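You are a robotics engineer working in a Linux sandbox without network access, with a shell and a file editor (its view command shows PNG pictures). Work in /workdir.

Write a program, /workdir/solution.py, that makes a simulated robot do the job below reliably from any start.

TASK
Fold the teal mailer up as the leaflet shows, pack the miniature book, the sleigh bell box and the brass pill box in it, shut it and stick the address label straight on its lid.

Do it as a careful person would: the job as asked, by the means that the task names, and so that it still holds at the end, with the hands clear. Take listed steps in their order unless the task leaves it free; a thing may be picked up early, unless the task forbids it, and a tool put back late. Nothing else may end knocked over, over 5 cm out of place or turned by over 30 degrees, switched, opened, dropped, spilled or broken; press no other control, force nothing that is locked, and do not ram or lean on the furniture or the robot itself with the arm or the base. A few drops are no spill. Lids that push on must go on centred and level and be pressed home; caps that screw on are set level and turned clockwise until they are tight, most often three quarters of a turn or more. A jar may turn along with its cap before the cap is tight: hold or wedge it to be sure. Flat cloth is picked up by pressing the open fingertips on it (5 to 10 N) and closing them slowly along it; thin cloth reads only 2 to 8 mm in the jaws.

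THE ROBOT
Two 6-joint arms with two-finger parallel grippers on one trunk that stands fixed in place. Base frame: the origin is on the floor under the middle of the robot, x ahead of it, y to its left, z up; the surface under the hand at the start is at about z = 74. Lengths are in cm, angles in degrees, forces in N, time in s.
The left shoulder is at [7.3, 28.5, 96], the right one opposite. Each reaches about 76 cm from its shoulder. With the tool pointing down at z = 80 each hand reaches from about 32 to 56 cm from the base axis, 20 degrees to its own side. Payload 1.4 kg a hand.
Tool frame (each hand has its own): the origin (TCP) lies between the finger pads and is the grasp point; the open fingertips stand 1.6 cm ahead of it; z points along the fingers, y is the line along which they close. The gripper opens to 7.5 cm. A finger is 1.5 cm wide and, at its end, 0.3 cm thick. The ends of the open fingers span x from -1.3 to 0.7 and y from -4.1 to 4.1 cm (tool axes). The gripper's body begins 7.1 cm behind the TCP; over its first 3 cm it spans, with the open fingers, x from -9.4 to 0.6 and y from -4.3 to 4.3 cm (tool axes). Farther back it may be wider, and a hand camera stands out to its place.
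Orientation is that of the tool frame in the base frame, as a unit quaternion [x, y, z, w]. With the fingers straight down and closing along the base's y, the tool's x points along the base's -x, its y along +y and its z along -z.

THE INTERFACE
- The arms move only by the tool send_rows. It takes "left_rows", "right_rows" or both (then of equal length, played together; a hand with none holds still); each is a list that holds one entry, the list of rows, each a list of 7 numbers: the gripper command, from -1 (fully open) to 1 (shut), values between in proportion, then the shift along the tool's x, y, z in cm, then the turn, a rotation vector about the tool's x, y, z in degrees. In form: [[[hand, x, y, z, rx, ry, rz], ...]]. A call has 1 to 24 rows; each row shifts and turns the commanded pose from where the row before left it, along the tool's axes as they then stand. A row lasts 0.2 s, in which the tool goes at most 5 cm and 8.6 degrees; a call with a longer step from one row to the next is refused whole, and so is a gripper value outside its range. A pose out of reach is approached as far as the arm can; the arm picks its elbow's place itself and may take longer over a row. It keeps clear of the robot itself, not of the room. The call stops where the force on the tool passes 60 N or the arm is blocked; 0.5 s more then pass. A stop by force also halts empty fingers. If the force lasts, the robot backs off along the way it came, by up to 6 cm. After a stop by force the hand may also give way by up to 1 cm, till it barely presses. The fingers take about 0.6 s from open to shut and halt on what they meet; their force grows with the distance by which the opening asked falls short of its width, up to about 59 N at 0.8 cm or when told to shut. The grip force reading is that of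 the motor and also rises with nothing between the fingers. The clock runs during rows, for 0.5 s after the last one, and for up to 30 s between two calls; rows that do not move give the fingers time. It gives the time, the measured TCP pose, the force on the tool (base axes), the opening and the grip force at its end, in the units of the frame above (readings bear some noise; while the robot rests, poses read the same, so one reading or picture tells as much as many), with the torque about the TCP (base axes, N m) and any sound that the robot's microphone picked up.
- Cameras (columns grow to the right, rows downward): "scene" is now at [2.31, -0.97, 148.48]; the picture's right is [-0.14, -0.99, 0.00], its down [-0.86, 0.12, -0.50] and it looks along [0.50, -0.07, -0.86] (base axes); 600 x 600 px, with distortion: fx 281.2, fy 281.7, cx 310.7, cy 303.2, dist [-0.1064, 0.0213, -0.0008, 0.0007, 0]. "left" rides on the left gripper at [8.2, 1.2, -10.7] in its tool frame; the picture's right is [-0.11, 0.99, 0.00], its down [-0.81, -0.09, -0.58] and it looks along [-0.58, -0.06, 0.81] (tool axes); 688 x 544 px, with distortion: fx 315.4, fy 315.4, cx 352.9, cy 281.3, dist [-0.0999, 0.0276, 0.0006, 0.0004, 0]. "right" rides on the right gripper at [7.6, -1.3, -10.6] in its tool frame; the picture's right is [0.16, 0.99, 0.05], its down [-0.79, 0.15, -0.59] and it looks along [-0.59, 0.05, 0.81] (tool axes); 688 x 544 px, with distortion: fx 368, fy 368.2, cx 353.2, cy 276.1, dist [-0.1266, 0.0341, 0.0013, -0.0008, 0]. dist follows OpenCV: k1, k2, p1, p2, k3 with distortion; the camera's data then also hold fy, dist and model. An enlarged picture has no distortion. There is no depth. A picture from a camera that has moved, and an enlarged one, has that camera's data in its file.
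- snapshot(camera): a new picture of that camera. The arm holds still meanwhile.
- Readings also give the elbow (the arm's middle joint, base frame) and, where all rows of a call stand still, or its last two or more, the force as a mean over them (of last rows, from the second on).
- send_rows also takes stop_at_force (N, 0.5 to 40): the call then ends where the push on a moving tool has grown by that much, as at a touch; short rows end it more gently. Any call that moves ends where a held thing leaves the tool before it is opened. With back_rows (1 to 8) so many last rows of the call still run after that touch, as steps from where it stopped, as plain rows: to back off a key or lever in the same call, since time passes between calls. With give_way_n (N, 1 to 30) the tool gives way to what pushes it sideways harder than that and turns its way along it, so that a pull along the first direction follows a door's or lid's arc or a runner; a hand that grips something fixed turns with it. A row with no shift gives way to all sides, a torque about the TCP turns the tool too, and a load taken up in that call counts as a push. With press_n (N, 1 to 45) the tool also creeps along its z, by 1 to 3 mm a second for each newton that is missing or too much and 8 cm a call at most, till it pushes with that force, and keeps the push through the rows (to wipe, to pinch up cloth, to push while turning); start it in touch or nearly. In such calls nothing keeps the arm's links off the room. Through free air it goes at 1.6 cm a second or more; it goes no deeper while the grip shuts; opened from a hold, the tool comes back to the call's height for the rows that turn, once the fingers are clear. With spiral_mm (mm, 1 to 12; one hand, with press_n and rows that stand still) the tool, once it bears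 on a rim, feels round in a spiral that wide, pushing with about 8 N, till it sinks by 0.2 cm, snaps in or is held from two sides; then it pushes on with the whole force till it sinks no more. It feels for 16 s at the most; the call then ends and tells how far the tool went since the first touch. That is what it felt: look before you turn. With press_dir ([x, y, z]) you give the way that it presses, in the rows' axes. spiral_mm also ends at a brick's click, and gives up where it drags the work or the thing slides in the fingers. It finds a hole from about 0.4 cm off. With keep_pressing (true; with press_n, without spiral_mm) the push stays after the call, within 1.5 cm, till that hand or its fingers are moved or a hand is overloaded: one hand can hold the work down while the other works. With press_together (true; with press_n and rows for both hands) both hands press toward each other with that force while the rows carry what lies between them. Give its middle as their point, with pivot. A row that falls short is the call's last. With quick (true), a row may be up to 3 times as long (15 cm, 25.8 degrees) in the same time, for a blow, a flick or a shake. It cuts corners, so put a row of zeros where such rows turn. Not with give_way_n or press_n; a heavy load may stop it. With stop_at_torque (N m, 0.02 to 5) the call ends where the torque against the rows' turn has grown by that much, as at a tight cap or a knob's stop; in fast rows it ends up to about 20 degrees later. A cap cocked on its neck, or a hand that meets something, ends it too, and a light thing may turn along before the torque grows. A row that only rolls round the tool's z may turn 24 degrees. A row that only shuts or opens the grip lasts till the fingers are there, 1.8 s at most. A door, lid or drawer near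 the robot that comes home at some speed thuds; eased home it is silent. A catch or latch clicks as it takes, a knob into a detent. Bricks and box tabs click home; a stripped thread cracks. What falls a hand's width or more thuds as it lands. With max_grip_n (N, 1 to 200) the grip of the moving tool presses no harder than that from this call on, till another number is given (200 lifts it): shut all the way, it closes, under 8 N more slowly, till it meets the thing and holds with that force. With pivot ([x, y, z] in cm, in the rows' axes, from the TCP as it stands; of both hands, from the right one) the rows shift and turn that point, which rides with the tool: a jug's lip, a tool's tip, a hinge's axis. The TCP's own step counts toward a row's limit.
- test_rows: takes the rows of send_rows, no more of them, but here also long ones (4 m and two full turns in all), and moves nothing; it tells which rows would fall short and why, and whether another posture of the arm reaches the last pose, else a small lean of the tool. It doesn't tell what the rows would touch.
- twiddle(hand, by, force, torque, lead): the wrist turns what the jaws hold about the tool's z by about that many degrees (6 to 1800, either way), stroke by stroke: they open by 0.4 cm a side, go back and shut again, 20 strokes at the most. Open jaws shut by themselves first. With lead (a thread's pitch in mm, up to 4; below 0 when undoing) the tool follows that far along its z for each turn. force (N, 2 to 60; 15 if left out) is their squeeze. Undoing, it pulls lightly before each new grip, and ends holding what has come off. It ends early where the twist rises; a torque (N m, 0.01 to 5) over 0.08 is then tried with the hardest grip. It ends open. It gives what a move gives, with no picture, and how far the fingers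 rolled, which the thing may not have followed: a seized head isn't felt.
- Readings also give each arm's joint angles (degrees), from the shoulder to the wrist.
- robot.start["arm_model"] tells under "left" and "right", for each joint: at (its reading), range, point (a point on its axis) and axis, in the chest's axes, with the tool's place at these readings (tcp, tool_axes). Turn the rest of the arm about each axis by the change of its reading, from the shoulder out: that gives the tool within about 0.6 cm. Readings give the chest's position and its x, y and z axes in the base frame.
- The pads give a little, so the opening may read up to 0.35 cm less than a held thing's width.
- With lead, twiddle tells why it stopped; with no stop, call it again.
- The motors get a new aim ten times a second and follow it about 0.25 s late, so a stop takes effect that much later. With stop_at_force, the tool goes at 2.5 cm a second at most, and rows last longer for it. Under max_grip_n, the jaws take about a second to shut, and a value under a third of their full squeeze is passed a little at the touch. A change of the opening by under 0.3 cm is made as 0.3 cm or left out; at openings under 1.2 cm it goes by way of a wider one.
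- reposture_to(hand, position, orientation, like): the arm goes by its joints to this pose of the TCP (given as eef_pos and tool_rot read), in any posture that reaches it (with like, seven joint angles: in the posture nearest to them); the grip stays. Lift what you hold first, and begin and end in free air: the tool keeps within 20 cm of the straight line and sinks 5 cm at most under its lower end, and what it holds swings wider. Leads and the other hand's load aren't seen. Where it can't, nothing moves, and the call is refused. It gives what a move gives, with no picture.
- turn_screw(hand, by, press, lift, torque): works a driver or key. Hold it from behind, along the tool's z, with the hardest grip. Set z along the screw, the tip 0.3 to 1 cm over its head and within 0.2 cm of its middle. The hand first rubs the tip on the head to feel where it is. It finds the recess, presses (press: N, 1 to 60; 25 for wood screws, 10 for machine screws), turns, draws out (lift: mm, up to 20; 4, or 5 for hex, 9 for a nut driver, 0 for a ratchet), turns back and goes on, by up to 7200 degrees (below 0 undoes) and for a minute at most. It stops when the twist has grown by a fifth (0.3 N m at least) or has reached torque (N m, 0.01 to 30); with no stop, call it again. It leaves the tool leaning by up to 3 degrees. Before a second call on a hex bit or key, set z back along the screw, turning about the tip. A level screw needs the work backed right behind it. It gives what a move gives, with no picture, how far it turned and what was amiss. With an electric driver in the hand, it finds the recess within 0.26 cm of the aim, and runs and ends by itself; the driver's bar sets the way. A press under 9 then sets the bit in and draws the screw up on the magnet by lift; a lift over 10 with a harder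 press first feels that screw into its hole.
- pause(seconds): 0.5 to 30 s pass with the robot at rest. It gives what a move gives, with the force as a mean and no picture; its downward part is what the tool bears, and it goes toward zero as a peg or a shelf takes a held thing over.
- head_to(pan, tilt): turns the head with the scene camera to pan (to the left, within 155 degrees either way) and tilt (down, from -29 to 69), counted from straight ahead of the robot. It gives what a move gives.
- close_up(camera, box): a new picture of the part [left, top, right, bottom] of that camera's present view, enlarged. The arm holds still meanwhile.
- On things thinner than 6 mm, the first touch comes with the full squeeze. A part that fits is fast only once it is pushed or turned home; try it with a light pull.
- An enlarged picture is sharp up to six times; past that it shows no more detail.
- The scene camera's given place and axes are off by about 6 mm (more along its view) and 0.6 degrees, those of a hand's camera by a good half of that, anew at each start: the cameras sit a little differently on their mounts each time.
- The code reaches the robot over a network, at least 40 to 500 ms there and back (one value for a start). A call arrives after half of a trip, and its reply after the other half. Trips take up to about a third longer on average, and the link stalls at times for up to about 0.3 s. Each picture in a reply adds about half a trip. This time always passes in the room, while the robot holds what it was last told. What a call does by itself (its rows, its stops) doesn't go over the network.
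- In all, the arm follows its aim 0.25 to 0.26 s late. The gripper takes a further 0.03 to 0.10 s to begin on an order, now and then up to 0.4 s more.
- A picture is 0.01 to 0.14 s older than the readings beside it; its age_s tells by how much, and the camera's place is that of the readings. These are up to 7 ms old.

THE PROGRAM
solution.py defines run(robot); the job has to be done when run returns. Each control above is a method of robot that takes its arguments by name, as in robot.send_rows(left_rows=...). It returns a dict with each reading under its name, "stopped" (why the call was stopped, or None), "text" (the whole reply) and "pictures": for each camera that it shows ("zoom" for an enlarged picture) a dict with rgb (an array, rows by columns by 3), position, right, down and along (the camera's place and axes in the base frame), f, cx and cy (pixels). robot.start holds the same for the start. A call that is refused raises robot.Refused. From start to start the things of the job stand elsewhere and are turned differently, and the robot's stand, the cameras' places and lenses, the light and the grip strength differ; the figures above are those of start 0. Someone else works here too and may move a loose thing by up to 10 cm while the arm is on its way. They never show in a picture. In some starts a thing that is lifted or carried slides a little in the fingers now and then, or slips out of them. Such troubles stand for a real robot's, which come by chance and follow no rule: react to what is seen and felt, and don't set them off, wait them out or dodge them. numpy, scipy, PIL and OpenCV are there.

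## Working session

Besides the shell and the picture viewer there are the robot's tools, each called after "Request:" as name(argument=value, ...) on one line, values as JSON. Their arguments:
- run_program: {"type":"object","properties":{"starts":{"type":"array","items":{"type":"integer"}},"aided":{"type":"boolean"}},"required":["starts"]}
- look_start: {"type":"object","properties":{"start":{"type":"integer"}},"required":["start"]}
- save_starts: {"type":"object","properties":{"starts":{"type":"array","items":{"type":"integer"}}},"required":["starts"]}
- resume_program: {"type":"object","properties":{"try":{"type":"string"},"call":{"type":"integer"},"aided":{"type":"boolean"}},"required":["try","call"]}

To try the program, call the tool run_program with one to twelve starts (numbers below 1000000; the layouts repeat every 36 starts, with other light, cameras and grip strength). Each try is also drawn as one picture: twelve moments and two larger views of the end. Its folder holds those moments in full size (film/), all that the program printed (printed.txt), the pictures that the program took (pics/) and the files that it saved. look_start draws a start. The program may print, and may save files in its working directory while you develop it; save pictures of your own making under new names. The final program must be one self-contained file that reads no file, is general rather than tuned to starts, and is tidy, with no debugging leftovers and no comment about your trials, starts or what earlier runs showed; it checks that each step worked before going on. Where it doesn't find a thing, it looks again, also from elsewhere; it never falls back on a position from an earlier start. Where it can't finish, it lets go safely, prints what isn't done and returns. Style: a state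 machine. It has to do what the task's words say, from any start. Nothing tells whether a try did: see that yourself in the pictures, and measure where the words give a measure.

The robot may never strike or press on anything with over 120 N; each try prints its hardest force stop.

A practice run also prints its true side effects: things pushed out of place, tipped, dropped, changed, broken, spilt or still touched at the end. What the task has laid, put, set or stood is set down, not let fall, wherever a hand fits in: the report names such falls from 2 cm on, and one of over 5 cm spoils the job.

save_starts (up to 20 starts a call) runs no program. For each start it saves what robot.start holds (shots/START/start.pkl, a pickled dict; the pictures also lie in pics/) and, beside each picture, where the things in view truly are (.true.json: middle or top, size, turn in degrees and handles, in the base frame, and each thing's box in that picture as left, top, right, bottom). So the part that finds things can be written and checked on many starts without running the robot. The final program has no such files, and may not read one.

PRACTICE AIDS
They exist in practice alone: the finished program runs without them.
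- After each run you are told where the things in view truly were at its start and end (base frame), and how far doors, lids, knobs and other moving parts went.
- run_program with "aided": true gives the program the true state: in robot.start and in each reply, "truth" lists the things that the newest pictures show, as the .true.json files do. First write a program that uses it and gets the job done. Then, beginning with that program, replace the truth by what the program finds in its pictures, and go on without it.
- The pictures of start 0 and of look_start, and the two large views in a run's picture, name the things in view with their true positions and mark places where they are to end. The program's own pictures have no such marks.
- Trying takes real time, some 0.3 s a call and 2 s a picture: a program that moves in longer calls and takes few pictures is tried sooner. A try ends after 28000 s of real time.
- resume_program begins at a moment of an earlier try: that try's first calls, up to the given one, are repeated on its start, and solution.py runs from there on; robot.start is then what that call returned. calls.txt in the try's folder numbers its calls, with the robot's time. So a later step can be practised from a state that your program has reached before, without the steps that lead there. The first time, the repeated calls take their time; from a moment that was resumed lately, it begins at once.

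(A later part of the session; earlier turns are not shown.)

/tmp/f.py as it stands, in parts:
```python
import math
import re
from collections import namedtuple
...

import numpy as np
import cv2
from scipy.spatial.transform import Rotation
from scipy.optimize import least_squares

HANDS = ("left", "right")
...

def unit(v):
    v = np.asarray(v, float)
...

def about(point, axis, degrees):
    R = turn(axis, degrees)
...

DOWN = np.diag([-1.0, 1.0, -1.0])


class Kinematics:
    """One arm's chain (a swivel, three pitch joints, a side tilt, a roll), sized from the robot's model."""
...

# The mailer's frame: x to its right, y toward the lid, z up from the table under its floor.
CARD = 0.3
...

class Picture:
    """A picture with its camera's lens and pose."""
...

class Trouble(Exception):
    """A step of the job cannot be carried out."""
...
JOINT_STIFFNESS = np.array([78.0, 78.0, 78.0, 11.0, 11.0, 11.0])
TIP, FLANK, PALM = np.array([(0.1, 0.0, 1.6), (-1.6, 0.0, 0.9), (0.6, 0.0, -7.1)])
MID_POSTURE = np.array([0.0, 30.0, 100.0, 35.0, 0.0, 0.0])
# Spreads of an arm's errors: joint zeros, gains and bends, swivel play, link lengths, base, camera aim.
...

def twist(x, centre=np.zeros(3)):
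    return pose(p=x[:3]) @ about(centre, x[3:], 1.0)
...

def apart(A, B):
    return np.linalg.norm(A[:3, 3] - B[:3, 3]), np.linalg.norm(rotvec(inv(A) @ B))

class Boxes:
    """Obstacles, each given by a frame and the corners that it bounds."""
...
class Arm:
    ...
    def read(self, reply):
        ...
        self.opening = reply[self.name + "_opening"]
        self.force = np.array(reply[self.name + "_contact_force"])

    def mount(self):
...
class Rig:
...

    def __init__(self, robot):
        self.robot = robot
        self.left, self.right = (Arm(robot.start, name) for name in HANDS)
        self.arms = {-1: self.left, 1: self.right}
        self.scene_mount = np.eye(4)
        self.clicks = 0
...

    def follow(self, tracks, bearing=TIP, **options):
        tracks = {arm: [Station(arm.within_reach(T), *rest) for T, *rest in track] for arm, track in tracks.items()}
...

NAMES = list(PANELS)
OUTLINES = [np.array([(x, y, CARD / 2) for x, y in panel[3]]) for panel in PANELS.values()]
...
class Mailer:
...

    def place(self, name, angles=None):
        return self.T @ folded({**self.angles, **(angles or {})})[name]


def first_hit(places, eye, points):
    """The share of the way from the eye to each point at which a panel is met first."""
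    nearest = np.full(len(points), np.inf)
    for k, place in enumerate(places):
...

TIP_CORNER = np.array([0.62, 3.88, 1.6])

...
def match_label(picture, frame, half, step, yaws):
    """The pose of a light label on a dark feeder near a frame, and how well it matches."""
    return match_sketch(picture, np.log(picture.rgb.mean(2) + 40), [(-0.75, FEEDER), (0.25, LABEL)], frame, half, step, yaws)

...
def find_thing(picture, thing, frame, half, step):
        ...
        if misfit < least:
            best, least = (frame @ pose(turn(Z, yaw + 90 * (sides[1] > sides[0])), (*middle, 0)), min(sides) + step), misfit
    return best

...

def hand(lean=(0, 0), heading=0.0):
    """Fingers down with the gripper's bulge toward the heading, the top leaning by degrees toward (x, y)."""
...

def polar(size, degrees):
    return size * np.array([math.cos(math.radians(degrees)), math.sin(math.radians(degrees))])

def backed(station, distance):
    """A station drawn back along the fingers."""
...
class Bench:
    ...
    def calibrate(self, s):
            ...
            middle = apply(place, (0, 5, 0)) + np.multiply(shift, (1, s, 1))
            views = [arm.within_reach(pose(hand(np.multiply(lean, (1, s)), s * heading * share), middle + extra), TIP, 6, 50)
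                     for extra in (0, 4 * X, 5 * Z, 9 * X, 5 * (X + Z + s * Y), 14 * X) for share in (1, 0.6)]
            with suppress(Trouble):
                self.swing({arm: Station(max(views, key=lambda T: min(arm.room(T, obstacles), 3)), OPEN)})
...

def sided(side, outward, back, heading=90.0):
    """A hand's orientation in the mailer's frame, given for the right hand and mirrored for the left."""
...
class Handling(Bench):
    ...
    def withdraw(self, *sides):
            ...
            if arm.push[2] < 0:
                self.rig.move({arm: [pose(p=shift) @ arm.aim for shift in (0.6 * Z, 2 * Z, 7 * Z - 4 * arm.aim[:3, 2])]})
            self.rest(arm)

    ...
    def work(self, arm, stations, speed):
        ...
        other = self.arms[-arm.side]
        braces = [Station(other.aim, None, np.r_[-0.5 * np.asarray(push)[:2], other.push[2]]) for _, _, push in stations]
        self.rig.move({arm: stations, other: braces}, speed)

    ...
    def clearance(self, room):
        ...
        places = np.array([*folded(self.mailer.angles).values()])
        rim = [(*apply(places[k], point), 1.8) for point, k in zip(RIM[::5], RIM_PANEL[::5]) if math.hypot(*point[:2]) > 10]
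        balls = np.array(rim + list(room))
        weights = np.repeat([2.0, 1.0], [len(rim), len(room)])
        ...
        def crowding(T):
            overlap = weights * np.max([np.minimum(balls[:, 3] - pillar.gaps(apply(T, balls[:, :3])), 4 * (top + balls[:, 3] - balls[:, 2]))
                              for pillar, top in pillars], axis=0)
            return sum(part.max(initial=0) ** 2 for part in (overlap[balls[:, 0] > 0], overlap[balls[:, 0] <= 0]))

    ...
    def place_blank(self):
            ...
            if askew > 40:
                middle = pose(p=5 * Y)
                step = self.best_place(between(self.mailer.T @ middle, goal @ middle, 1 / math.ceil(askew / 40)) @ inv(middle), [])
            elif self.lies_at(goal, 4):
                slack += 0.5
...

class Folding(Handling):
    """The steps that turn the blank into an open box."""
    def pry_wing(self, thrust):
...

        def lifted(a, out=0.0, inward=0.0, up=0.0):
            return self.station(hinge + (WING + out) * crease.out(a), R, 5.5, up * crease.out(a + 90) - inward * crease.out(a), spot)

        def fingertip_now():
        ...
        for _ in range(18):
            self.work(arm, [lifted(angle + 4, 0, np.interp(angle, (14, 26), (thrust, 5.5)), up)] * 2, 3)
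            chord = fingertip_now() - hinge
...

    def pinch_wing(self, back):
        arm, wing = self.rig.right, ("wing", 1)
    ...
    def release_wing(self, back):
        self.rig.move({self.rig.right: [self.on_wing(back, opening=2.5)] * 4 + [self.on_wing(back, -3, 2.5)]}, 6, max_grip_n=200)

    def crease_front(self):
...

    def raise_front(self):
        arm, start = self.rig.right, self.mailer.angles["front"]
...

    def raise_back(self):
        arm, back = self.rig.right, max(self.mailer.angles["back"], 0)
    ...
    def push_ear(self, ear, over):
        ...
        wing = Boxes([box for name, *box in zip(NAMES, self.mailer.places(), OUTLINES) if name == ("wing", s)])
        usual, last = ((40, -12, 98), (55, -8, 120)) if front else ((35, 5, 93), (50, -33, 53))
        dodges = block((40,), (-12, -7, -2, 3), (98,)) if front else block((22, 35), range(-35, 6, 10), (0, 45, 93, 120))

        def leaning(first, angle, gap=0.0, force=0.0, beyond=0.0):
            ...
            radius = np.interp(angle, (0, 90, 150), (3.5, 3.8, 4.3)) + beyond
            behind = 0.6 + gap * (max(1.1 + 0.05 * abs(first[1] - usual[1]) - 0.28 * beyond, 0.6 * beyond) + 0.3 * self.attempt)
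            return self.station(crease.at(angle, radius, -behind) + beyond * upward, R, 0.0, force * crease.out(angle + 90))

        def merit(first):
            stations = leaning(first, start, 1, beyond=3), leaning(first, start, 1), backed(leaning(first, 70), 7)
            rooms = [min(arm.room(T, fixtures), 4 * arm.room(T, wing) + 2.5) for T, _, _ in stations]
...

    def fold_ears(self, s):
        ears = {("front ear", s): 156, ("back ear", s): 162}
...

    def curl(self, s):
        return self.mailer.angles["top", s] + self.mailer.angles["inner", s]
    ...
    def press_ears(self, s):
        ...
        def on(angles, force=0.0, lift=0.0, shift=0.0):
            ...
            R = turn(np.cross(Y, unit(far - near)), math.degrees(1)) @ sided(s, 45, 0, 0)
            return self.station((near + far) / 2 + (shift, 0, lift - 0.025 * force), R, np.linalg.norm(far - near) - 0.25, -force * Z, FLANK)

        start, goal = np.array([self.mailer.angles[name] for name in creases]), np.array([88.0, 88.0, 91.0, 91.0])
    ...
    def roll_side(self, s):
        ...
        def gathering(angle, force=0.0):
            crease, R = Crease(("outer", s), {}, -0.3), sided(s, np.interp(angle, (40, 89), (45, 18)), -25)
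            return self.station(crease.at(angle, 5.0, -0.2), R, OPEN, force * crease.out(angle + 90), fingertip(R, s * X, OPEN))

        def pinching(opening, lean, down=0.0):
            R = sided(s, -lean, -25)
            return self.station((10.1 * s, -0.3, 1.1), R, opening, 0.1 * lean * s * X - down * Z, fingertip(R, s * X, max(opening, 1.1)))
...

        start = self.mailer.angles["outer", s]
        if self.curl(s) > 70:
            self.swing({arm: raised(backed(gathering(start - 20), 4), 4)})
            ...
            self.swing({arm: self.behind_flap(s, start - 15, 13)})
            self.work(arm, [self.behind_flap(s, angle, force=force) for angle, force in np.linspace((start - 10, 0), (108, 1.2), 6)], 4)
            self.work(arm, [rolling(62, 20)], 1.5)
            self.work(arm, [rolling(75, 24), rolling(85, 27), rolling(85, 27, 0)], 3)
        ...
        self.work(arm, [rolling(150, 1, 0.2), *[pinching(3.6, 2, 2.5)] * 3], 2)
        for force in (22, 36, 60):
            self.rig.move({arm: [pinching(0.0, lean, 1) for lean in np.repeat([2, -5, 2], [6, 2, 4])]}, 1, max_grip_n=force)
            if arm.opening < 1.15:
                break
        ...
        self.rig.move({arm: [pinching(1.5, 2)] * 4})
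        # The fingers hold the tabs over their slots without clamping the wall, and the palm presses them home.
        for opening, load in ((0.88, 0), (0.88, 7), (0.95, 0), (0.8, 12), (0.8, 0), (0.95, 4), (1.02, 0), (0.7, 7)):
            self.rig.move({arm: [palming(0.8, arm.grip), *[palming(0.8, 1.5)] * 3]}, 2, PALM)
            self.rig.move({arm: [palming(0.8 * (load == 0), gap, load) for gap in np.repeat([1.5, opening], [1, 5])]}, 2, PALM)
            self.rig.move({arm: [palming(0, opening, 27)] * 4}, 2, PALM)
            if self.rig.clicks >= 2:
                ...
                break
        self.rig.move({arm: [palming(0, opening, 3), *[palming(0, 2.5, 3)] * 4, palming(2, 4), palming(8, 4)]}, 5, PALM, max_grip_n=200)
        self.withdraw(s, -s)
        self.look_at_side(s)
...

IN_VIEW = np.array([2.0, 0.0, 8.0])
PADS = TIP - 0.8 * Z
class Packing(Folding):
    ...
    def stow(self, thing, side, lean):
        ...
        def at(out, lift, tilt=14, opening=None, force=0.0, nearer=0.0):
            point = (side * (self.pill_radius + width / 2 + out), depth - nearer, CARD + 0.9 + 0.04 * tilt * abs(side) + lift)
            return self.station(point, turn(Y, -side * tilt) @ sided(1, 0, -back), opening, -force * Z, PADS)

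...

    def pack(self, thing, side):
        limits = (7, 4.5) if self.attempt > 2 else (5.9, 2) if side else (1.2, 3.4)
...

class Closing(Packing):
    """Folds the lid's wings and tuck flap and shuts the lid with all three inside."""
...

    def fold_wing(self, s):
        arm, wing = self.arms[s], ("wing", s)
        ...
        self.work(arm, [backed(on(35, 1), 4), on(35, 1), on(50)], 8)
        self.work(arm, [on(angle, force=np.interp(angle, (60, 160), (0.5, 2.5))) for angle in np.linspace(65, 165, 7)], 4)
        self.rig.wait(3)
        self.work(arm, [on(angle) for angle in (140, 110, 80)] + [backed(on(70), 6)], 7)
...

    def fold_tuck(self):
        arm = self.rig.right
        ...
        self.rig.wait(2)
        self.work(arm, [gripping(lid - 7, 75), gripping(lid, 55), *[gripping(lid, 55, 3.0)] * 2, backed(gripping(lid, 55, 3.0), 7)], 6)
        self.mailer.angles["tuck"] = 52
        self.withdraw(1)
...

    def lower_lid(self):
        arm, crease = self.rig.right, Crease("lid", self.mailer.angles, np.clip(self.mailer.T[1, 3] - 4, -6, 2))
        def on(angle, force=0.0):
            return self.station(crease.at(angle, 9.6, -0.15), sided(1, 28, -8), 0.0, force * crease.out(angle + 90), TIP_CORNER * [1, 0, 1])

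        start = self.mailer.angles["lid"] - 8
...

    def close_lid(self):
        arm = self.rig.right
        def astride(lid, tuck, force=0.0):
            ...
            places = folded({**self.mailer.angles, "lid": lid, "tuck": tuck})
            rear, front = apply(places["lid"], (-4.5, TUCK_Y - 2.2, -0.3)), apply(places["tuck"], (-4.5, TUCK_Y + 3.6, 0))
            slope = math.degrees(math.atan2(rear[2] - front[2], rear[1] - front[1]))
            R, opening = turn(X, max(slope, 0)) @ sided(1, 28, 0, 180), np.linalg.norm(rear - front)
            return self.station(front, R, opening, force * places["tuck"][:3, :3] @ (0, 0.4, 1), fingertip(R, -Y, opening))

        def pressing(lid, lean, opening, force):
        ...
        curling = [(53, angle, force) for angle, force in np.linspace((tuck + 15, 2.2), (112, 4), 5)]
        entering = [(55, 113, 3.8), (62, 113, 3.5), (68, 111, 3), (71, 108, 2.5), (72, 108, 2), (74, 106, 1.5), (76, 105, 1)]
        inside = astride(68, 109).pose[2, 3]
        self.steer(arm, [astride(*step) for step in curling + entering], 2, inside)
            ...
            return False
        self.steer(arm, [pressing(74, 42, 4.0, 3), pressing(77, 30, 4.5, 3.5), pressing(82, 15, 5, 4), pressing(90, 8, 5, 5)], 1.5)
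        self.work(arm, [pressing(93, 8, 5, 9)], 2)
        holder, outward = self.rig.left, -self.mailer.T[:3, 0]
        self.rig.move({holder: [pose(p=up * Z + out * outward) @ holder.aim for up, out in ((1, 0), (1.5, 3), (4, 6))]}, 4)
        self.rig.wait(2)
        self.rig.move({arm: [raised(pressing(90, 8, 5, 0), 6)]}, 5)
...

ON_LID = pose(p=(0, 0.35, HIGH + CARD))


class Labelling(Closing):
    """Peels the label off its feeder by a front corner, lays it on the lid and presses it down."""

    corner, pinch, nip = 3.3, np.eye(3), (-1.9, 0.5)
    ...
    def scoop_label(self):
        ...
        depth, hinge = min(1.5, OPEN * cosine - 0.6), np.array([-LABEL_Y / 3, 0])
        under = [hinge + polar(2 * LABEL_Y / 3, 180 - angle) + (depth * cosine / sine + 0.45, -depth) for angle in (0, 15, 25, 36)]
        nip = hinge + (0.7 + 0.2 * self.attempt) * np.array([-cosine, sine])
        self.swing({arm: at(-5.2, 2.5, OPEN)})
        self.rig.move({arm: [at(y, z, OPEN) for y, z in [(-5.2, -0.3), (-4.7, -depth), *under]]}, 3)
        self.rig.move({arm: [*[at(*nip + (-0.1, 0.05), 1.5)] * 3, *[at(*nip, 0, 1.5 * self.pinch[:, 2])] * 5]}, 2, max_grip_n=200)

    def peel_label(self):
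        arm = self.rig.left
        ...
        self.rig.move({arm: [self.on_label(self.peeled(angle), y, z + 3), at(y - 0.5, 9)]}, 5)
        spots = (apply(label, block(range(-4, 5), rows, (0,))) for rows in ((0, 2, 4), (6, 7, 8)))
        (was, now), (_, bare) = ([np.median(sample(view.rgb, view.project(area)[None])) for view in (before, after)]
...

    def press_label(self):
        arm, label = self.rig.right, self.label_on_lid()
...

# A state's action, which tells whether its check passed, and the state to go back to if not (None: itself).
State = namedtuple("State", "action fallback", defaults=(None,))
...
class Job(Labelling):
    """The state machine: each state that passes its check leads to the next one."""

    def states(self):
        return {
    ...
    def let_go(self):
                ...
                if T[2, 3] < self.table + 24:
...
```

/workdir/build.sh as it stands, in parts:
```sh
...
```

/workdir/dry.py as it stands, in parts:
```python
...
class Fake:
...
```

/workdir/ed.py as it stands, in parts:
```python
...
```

```bash
cd /workdir && python3 - <<'E'
s=open('dry.py').read()
s=s.replace("        for i in range(N):\n            for n in rows:\n                r=rows[n][i]","        __import__('os').environ.get('ROWS') and print({n:(np.round(r,2)+0.).tolist() for n,r in rows.items()},k,file=open(__import__('os').environ['ROWS'],'a'))\n        for i in range(N):\n            for n in rows:\n                r=rows[n][i]",1)
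open('dry.py','w').write(s)
E
rm -f /tmp/rows_a; ROWS=/tmp/rows_a python3 all.py "[4,25]" >/dev/null; wc -l /tmp/rows_a
cat > e.py <<'E'
from ed import *
def doc(f,sig,text):
    s=open(P(f)).read(); assert s.count(sig)==1,(f,sig,s.count(sig)); i=s.index(sig); j=s.index(':\n',i)+2
    ind=i-s.rindex('\n',0,i)-1+4
    open(P(f),'w').write(s[:j]+' '*ind+'"""'+text+'"""\n'+s[j:])
def head(f,a,title): rep(f,a,f'# ---- {title} '.ljust(120,'-')+'\n\n'+a)
rep('a_base','import math\n','''"""Folds a teal mailer, packs three things in it, shuts it and sticks the address label on its lid.

A model of the mailer's cut pattern is fitted to the pictures. It tells where the mailer lies and how far each
crease is folded, and it serves as the target against which both arms are calibrated. All hand poses are planned
in the mailer's frame; forces come from commanding the soft joints beyond those poses. Job is the state machine.

Lengths are in cm, angles in degrees and forces in N. A side s is -1 for the left and 1 for the right.
"""
import math
''')
rep('a_base','''import numpy as np
import cv2
from scipy.spatial.transform import Rotation
from scipy.optimize import least_squares
''','''import cv2
import numpy as np
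from scipy.spatial.transform import Rotation
''')
head('a_base','def unit(v):','Geometry')
# geometry helpers all in one place
s=open(P('d_rig')).read(); i=s.index('def twist('); j=s.index('class Boxes:'); geo=s[i:j]; open(P('d_rig'),'w').write(s[:i]+s[j:])
s=open(P('f_job')).read(); i=s.index('def polar('); j=s.index('def backed('); geo+=s[i:j]; open(P('f_job'),'w').write(s[:i]+s[j:])
open(P('a_base'),'a').write('\n\n'+geo.rstrip()+'\n')
doc('a_base','def about(','The motion that turns about an axis through a point.')
doc('a_base','def twist(','The motion for a shift x[:3] and a rotation vector x[3:] about a centre.')
doc('a_base','def apart(','The distance and the angle between two poses.')
head('b_arm','DOWN = np.diag','Kinematics')
head('c_model',"# The mailer's frame: x to",'The cut pattern')
head('c_model','class Picture:','Pictures')
head('d_rig','class Trouble(','Arms and their moves')
head('e_vision','NAMES = list(PANELS)','Measuring the mailer')
head('e_vision','TIP_CORNER = np','Finding fingertips and things')
head('f_job','def hand(','Looking and calibrating')
head('g_0hand','def sided(','Handling the mailer')
head('g_fold','class Folding(','Folding')
head('h_pack','IN_VIEW = np','Packing')
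head('i_lid','class Closing(','Shutting the lid')
head('j_label','ON_LID = pose','Labelling')
head('k_main',"# A state's action",'The state machine')
rep('d_rig','''        self.force = np.array(reply[self.name + "_contact_force"])
''','')
rep('d_rig','''TIP, FLANK, PALM = np.array([(0.1, 0.0, 1.6), (-1.6, 0.0, 0.9), (0.6, 0.0, -7.1)])
''','''# Spots of the hand in its tool frame.
TIP, FLANK, PALM = np.array([(0.1, 0.0, 1.6), (-1.6, 0.0, 0.9), (0.6, 0.0, -7.1)])
''')
doc('d_rig','def follow(','Sends tracks of stations that lie a row apart, once all of them are known to be within reach.')
span('e_vision','''
    def place(self, name''','\n\ndef first_hit','')
rep('e_vision','''    return match_sketch(picture, np.log(picture.rgb.mean(2) + 40), [(-0.75''','''    brightness = np.log(picture.rgb.mean(2) + 40)
    return match_sketch(picture, brightness, [(-0.75''')
rep('e_vision','''            best, least = (frame @ pose(turn(Z, yaw + 90 * (sides[1] > sides[0])), (*middle, 0)), min(sides) + step), misfit
''','''            top = frame @ pose(turn(Z, yaw + 90 * (sides[1] > sides[0])), (*middle, 0))
            best, least = (top, min(sides) + step), misfit
''')
rep('f_job','''            views = [arm.within_reach(pose(hand(np.multiply(lean, (1, s)), s * heading * share), middle + extra), TIP, 6, 50)
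                     for extra in (0, 4 * X, 5 * Z, 9 * X, 5 * (X + Z + s * Y), 14 * X) for share in (1, 0.6)]
''','''            turns = [hand(np.multiply(lean, (1, s)), s * heading * share) for share in (1, 0.6)]
            views = [arm.within_reach(pose(R, middle + extra), TIP, 6, 50)
                     for extra in (0, 4 * X, 5 * Z, 9 * X, 5 * (X + Z + s * Y), 14 * X) for R in turns]
''')
rep('g_0hand','''                self.rig.move({arm: [pose(p=shift) @ arm.aim for shift in (0.6 * Z, 2 * Z, 7 * Z - 4 * arm.aim[:3, 2])]})
''','''                shifts = 0.6 * Z, 2 * Z, 7 * Z - 4 * arm.aim[:3, 2]
                self.rig.move({arm: [pose(p=shift) @ arm.aim for shift in shifts]})
''')
rep('g_0hand','''        braces = [Station(other.aim, None, np.r_[-0.5 * np.asarray(push)[:2], other.push[2]]) for _, _, push in stations]
''','''        braces = [Station(other.aim, None, (-x / 2, -y / 2, other.push[2])) for _, _, (x, y, _) in stations]
''')
rep('g_0hand','''RIM_PANEL[::5]) if math.hypot''','''RIM_PANEL[::5])
               if math.hypot''')
span('g_0hand','            overlap = weights *','            return sum(part','''            middles, (heights, radii) = apply(T, balls[:, :3]), balls.T[2:]
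            overlap = weights * np.max([np.minimum(radii - pillar.gaps(middles), 4 * (top + radii - heights))
                                        for pillar, top in pillars], axis=0)
''')
rep('g_0hand','''                middle = pose(p=5 * Y)
                step = self.best_place(between(self.mailer.T @ middle, goal @ middle, 1 / math.ceil(askew / 40)) @ inv(middle), [])
''','''                middle, share = pose(p=5 * Y), 1 / math.ceil(askew / 40)
                step = self.best_place(between(self.mailer.T @ middle, goal @ middle, share) @ inv(middle), [])
''')
rep('g_fold','''            return self.station(hinge + (WING + out) * crease.out(a), R, 5.5, up * crease.out(a + 90) - inward * crease.out(a), spot)
''','''            push = up * crease.out(a + 90) - inward * crease.out(a)
            return self.station(hinge + WING * crease.out(a), R, 5.5, push, spot)
''')
rep('g_fold','def lifted(a, out=0.0, inward=0.0, up=0.0):','def lifted(a, inward, up):')
rep('g_fold','lifted(angle + 4, 0, np.interp','lifted(angle + 4, np.interp')
doc('g_fold','def pinch_wing(','Slides the right hand onto the raised wing and grips it, with the back wall at an angle.')
rep('g_fold','''        self.rig.move({self.rig.right: [self.on_wing(back, opening=2.5)] * 4 + [self.on_wing(back, -3, 2.5)]}, 6, max_grip_n=200)
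''','''        stations = [self.on_wing(back, opening=2.5)] * 4 + [self.on_wing(back, -3, 2.5)]
        self.rig.move({self.rig.right: stations}, 6, max_grip_n=200)
''')
doc('g_fold','def raise_front(','Pushes the front wall well past upright, so that it stands once it has sprung back.')
doc('g_fold','def raise_back(',"Swings the back wall well past upright by the lid's wing; the pinning hand makes way halfway.")
rep('g_fold','''        usual, last = ((40, -12, 98), (55, -8, 120)) if front else ((35, 5, 93), (50, -33, 53))
        dodges = block((40,), (-12, -7, -2, 3), (98,)) if front else block((22, 35), range(-35, 6, 10), (0, 45, 93, 120))
''','''        # The hand's leans and heading: the usual first ones, the last ones, and first ones that dodge obstacles.
        if front:
            usual, last, dodges = (40, -12, 98), (55, -8, 120), block((40,), (-12, -7, -2, 3), (98,))
        else:
            usual, last, dodges = (35, 5, 93), (50, -33, 53), block((22, 35), range(-35, 6, 10), (0, 45, 93, 120))
''')
span('g_fold','            behind = 0.6 + gap','\n        def merit(first)','''            clear = max(1.1 + 0.05 * abs(first[1] - usual[1]) - 0.28 * beyond, 0.6 * beyond) + 0.3 * self.attempt
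            point = crease.at(angle, radius, -0.6 - gap * clear) + beyond * upward
            return self.station(point, R, 0.0, force * crease.out(angle + 90))
''')
doc('g_fold','def fold_ears(',"Folds in those of one side's two ears that do not stand square yet.")
doc('g_fold','def curl(',"How far a side wall's inner half is rolled over; 180 is all the way.")
rep('g_fold','''            return self.station((near + far) / 2 + (shift, 0, lift - 0.025 * force), R, np.linalg.norm(far - near) - 0.25, -force * Z, FLANK)
''','''            point = (near + far) / 2 + (shift, 0, lift - 0.025 * force)
            return self.station(point, R, np.linalg.norm(far - near) - 0.25, -force * Z, FLANK)
''')
rep('g_fold','''            return self.station(crease.at(angle, 5.0, -0.2), R, OPEN, force * crease.out(angle + 90), fingertip(R, s * X, OPEN))
''','''            push = force * crease.out(angle + 90)
            return self.station(crease.at(angle, 5.0, -0.2), R, OPEN, push, fingertip(R, s * X, OPEN))
''')
span('g_fold','            R = sided(s, -lean, -25)','        start = self.mailer.angles["outer", s]\n        if self.curl','''            R, push = sided(s, -lean, -25), 0.1 * lean * s * X - down * Z
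            return self.station((10.1 * s, -0.3, 1.1), R, opening, push, fingertip(R, s * X, max(opening, 1.1)))

''')
rep('g_fold','''            self.work(arm, [self.behind_flap(s, angle, force=force) for angle, force in np.linspace''','''            self.work(arm, [self.behind_flap(s, angle, force=force)
                            for angle, force in np.linspace''')
rep('g_fold','''        for force in (22, 36, 60):
            self.rig.move({arm: [pinching(0.0, lean, 1) for lean in np.repeat([2, -5, 2], [6, 2, 4])]}, 1, max_grip_n=force)
''','''        rocking = [pinching(0.0, lean, 1) for lean in np.repeat([2, -5, 2], [6, 2, 4])]
        for force in (22, 36, 60):
            self.rig.move({arm: rocking}, 1, max_grip_n=force)
''')
rep('g_fold','''        # The fingers hold the tabs over their slots without clamping the wall, and the palm presses them home.
''','''        return self.seat_tabs(s)

    def seat_tabs(self, s):
        """The fingers hold a rolled wall's tabs over their slots without clamping it; the palm clicks them home."""
        arm = self.arms[s]

        def palming(lift, opening, force=0.0):
            point = EAR_X * s, -3.3, 6.7 + lift - 0.02 * force
            return self.station(point, sided(s, 0, -46), opening, -force * Z, PALM)

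''')
rep('g_fold','''            self.rig.move({arm: [palming(0.8 * (load == 0), gap, load) for gap in np.repeat([1.5, opening], [1, 5])]}, 2, PALM)
''','''            self.rig.move({arm: [palming(0.8 * (load == 0), gap, load) for gap in [1.5] + [opening] * 5]}, 2, PALM)
''')
rep('g_fold','''        self.rig.move({arm: [palming(0, opening, 3), *[palming(0, 2.5, 3)] * 4, palming(2, 4), palming(8, 4)]}, 5, PALM, max_grip_n=200)
''','''        leaving = [palming(0, opening, 3), *[palming(0, 2.5, 3)] * 4, palming(2, 4), palming(8, 4)]
        self.rig.move({arm: leaving}, 5, PALM, max_grip_n=200)
''')
doc('h_pack','def pack(','Packs a thing unless it lies in its place already; tells whether it does so afterwards.')
rep('h_pack','''            point = (side * (self.pill_radius + width / 2 + out), depth - nearer, CARD + 0.9 + 0.04 * tilt * abs(side) + lift)
''','''            height = CARD + 0.9 + 0.04 * tilt * abs(side) + lift
            point = side * (self.pill_radius + width / 2 + out), depth - nearer, height
''')
rep('h_pack','IN_VIEW = np','# Spots in the tool frame: the middle of the camera\'s view, and where the pads hold a thing.\nIN_VIEW = np')
doc('i_lid','def fold_wing(','Bends a wing of the upright lid square in a grip, then pushes it on until it will stay so.')
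rep('i_lid','''(0.5, 2.5))) for angle in np.linspace(65''','''(0.5, 2.5)))
                        for angle in np.linspace(65''')
doc('i_lid','def fold_tuck(','Grips the tuck flap of the upright lid and bends it forward.')
rep('i_lid','''        self.work(arm, [gripping(lid - 7, 75), gripping(lid, 55), *[gripping(lid, 55, 3.0)] * 2, backed(gripping(lid, 55, 3.0), 7)], 6)
''','''        loosed = gripping(lid, 55, 3.0)
        self.work(arm, [gripping(lid - 7, 75), gripping(lid, 55), loosed, loosed, backed(loosed, 7)], 6)
''')
doc('i_lid','def lower_lid(','Pulls the lid forward from behind, so that it rests part way down.')
rep('i_lid','''            return self.station(crease.at(angle, 9.6, -0.15), sided(1, 28, -8), 0.0, force * crease.out(angle + 90), TIP_CORNER * [1, 0, 1])
''','''            push = force * crease.out(angle + 90)
            return self.station(crease.at(angle, 9.6, -0.15), sided(1, 28, -8), 0.0, push, TIP_CORNER * [1, 0, 1])
''')
doc('i_lid','def close_lid(','Curls the tuck flap under, leads it down behind the front wall and presses the lid shut.')
rep('i_lid','''            rear, front = apply(places["lid"], (-4.5, TUCK_Y - 2.2, -0.3)), apply(places["tuck"], (-4.5, TUCK_Y + 3.6, 0))
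''','''            rear = apply(places["lid"], (-4.5, TUCK_Y - 2.2, -0.3))
            front = apply(places["tuck"], (-4.5, TUCK_Y + 3.6, 0))
''')
rep('i_lid','''            return self.station(front, R, opening, force * places["tuck"][:3, :3] @ (0, 0.4, 1), fingertip(R, -Y, opening))
''','''            push = force * places["tuck"][:3, :3] @ (0, 0.4, 1)
            return self.station(front, R, opening, push, fingertip(R, -Y, opening))
''')
rep('i_lid','(71, 108, 2.5), (72, 108, 2), (74','(71, 108, 2.5),\n                    (72, 108, 2), (74')
rep('i_lid','''        self.steer(arm, [pressing(74, 42, 4.0, 3), pressing(77, 30, 4.5, 3.5), pressing(82, 15, 5, 4), pressing(90, 8, 5, 5)], 1.5)
''','''        shutting = [(74, 42, 4.0, 3), (77, 30, 4.5, 3.5), (82, 15, 5, 4), (90, 8, 5, 5)]
        self.steer(arm, [pressing(*step) for step in shutting], 1.5)
''')
rep('i_lid','''        self.rig.move({holder: [pose(p=up * Z + out * outward) @ holder.aim for up, out in ((1, 0), (1.5, 3), (4, 6))]}, 4)
''','''        shifts = Z, 1.5 * Z + 3 * outward, 4 * Z + 6 * outward
        self.rig.move({holder: [pose(p=shift) @ holder.aim for shift in shifts]}, 4)
''')
rep('j_label','''0.45, -depth) for angle in (0, 15''','''0.45, -depth)
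                 for angle in (0, 15''')
rep('j_label','''        self.rig.move({arm: [*[at(*nip + (-0.1, 0.05), 1.5)] * 3, *[at(*nip, 0, 1.5 * self.pinch[:, 2])] * 5]}, 2, max_grip_n=200)
''','''        nipping = [at(*nip + (-0.1, 0.05), 1.5)] * 3 + [at(*nip, 0, 1.5 * self.pinch[:, 2])] * 5
        self.rig.move({arm: nipping}, 2, max_grip_n=200)
''')
doc('j_label','def peel_label(',"Pinches the label and lifts it until the pull gives way; the hand's camera checks the bare feeder.")
span('j_label','        spots = (apply(label, block(range(-4, 5)',"        log('peeled'",'''        after = self.rig.picture(arm)
        was, now = (shade(picture, label, (0, 2, 4)) for picture in (before, after))
        bare = shade(after, label, (6, 7, 8))
''')
rep('j_label','''

class Labelling(''','''

def shade(picture, label, rows):
    """The brightness of the feeder's top along some rows of the label's frame."""
    return np.median(sample(picture.rgb, picture.project(apply(label, block(range(-4, 5), rows, (0,))))[None]))


class Labelling(''')
doc('j_label','def press_label(','Presses the label down spot by spot; tells whether it lies straight and the lid is still shut.')
rep('k_main','''                    self.rig.move({arm: [T, *[Station(T, opening)] * 3, pose(p=2 * Z - 6 * T[:3, 2]) @ T]}, 4, max_grip_n=200)
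''','''                    clear = pose(p=2 * Z - 6 * T[:3, 2]) @ T
                    self.rig.move({arm: [T, *[Station(T, opening)] * 3, clear]}, 4, max_grip_n=200)
''')
s=open(P('k_main')).read()
s=s.replace('suppress(Trouble, self.rig.robot.Refused)','suppress(*self.troubles)').replace('suppress(Trouble)','suppress(*self.troubles)').replace('except (Trouble, self.rig.robot.Refused) as','except self.troubles as').replace('names[names.index(name):][:1]','names[names.index(name):]')
s=s.replace('''    def states(self):''','''    def __init__(self, robot):
        super().__init__(robot)
        self.troubles = Trouble, robot.Refused, ValueError, cv2.error

    def states(self):''')
open(P('k_main'),'w').write(s)
rep('z_dev',"('robot', 'teal', 'arm', 'arms')","('robot', 'teal', 'arm', 'arms', 'troubles')")
rep('z_dev',"vars(job).setdefault('seated', set())","vars(job).setdefault('seated', set()); job.troubles = Trouble, getattr(robot, 'Refused', Trouble), ValueError")
E
python3 e.py && ./build.sh && python3 final.py /tmp/f.py && rm -f /tmp/rows_b && ROWS=/tmp/rows_b python3 all.py "[4,25]" | cut -c1-200; cmp /tmp/rows_a /tmp/rows_b && echo same; grep -n "\.force\b\|least_squares" src/*.py
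```

```text
735 /tmp/rows_a
1694 130 self.rig.move({self.arms[s]: [self.on_front(s), *[self.on_front(s, 4.0)] * 5, self.on_front(s, 4.0, 11)]}, max_grip_n=200)
2230 lines; unused: {'BORDER_REPLICATE', 'MORPH_CLOSE', 'CHAIN_APPROX_SIMPLE', 'INTER_LINEAR', 'RETR_EXTERNAL', 'MORPH_OPEN', 'TM_CCORR'}
4 (43,2,-87) E(40,1,-99) ['[ 40. -12.  98.] 2.5', '[ 35. -35.  93.] -0.0'] (40,4,-90) (40,-9,-90) (40,0,-90) (40,0,-90) (42,6,-103)
   the left ears in: fix=1.5(lcarr/carton:1530)
25 (40,3,-90) E(40,-0,-90) ['[ 40. -12.  98.] 2.5', '[ 35. -25.  93.] 1.5'] (40,-0,-90) (40,-7,-90) (40,-7,-90) (40,-7,-90) (42,6,-90)
same
```

```bash
cd /workdir && python3 final.py /tmp/f.py && wc -l /tmp/f.py && grep -n "def release_front" -A25 src/g_fold.py
```

```text
1694 130 self.rig.move({self.arms[s]: [self.on_front(s), *[self.on_front(s, 4.0)] * 5, self.on_front(s, 4.0, 11)]}, max_grip_n=200)
2230 lines; unused: {'BORDER_REPLICATE', 'TM_CCORR', 'RETR_EXTERNAL', 'CHAIN_APPROX_SIMPLE', 'INTER_LINEAR', 'MORPH_CLOSE', 'MORPH_OPEN'}
2230 /tmp/f.py
389:    def release_front(self, s):
390-        self.rig.move({self.arms[s]: [self.on_front(s), *[self.on_front(s, 4.0)] * 5, self.on_front(s, 4.0, 11)]}, max_grip_n=200)
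391-        self.withdraw(s)
392-
393-    def slide_box(self, span, room):
394-        """Takes the box by its front wall and slides it, facing the robot, to where it has room."""
395-        goal = self.work_place(40.5, span, room)
396-        if not self.lies_at(goal, 1.2):
397-            self.grip_front(1)
398-            self.mailer.T = goal
399-            self.rig.move({self.rig.right: [self.on_front(1)] * 4}, 5)
400-            self.release_front(1)
401-            self.look()
402-        return self.lies_at(goal, 2)
```

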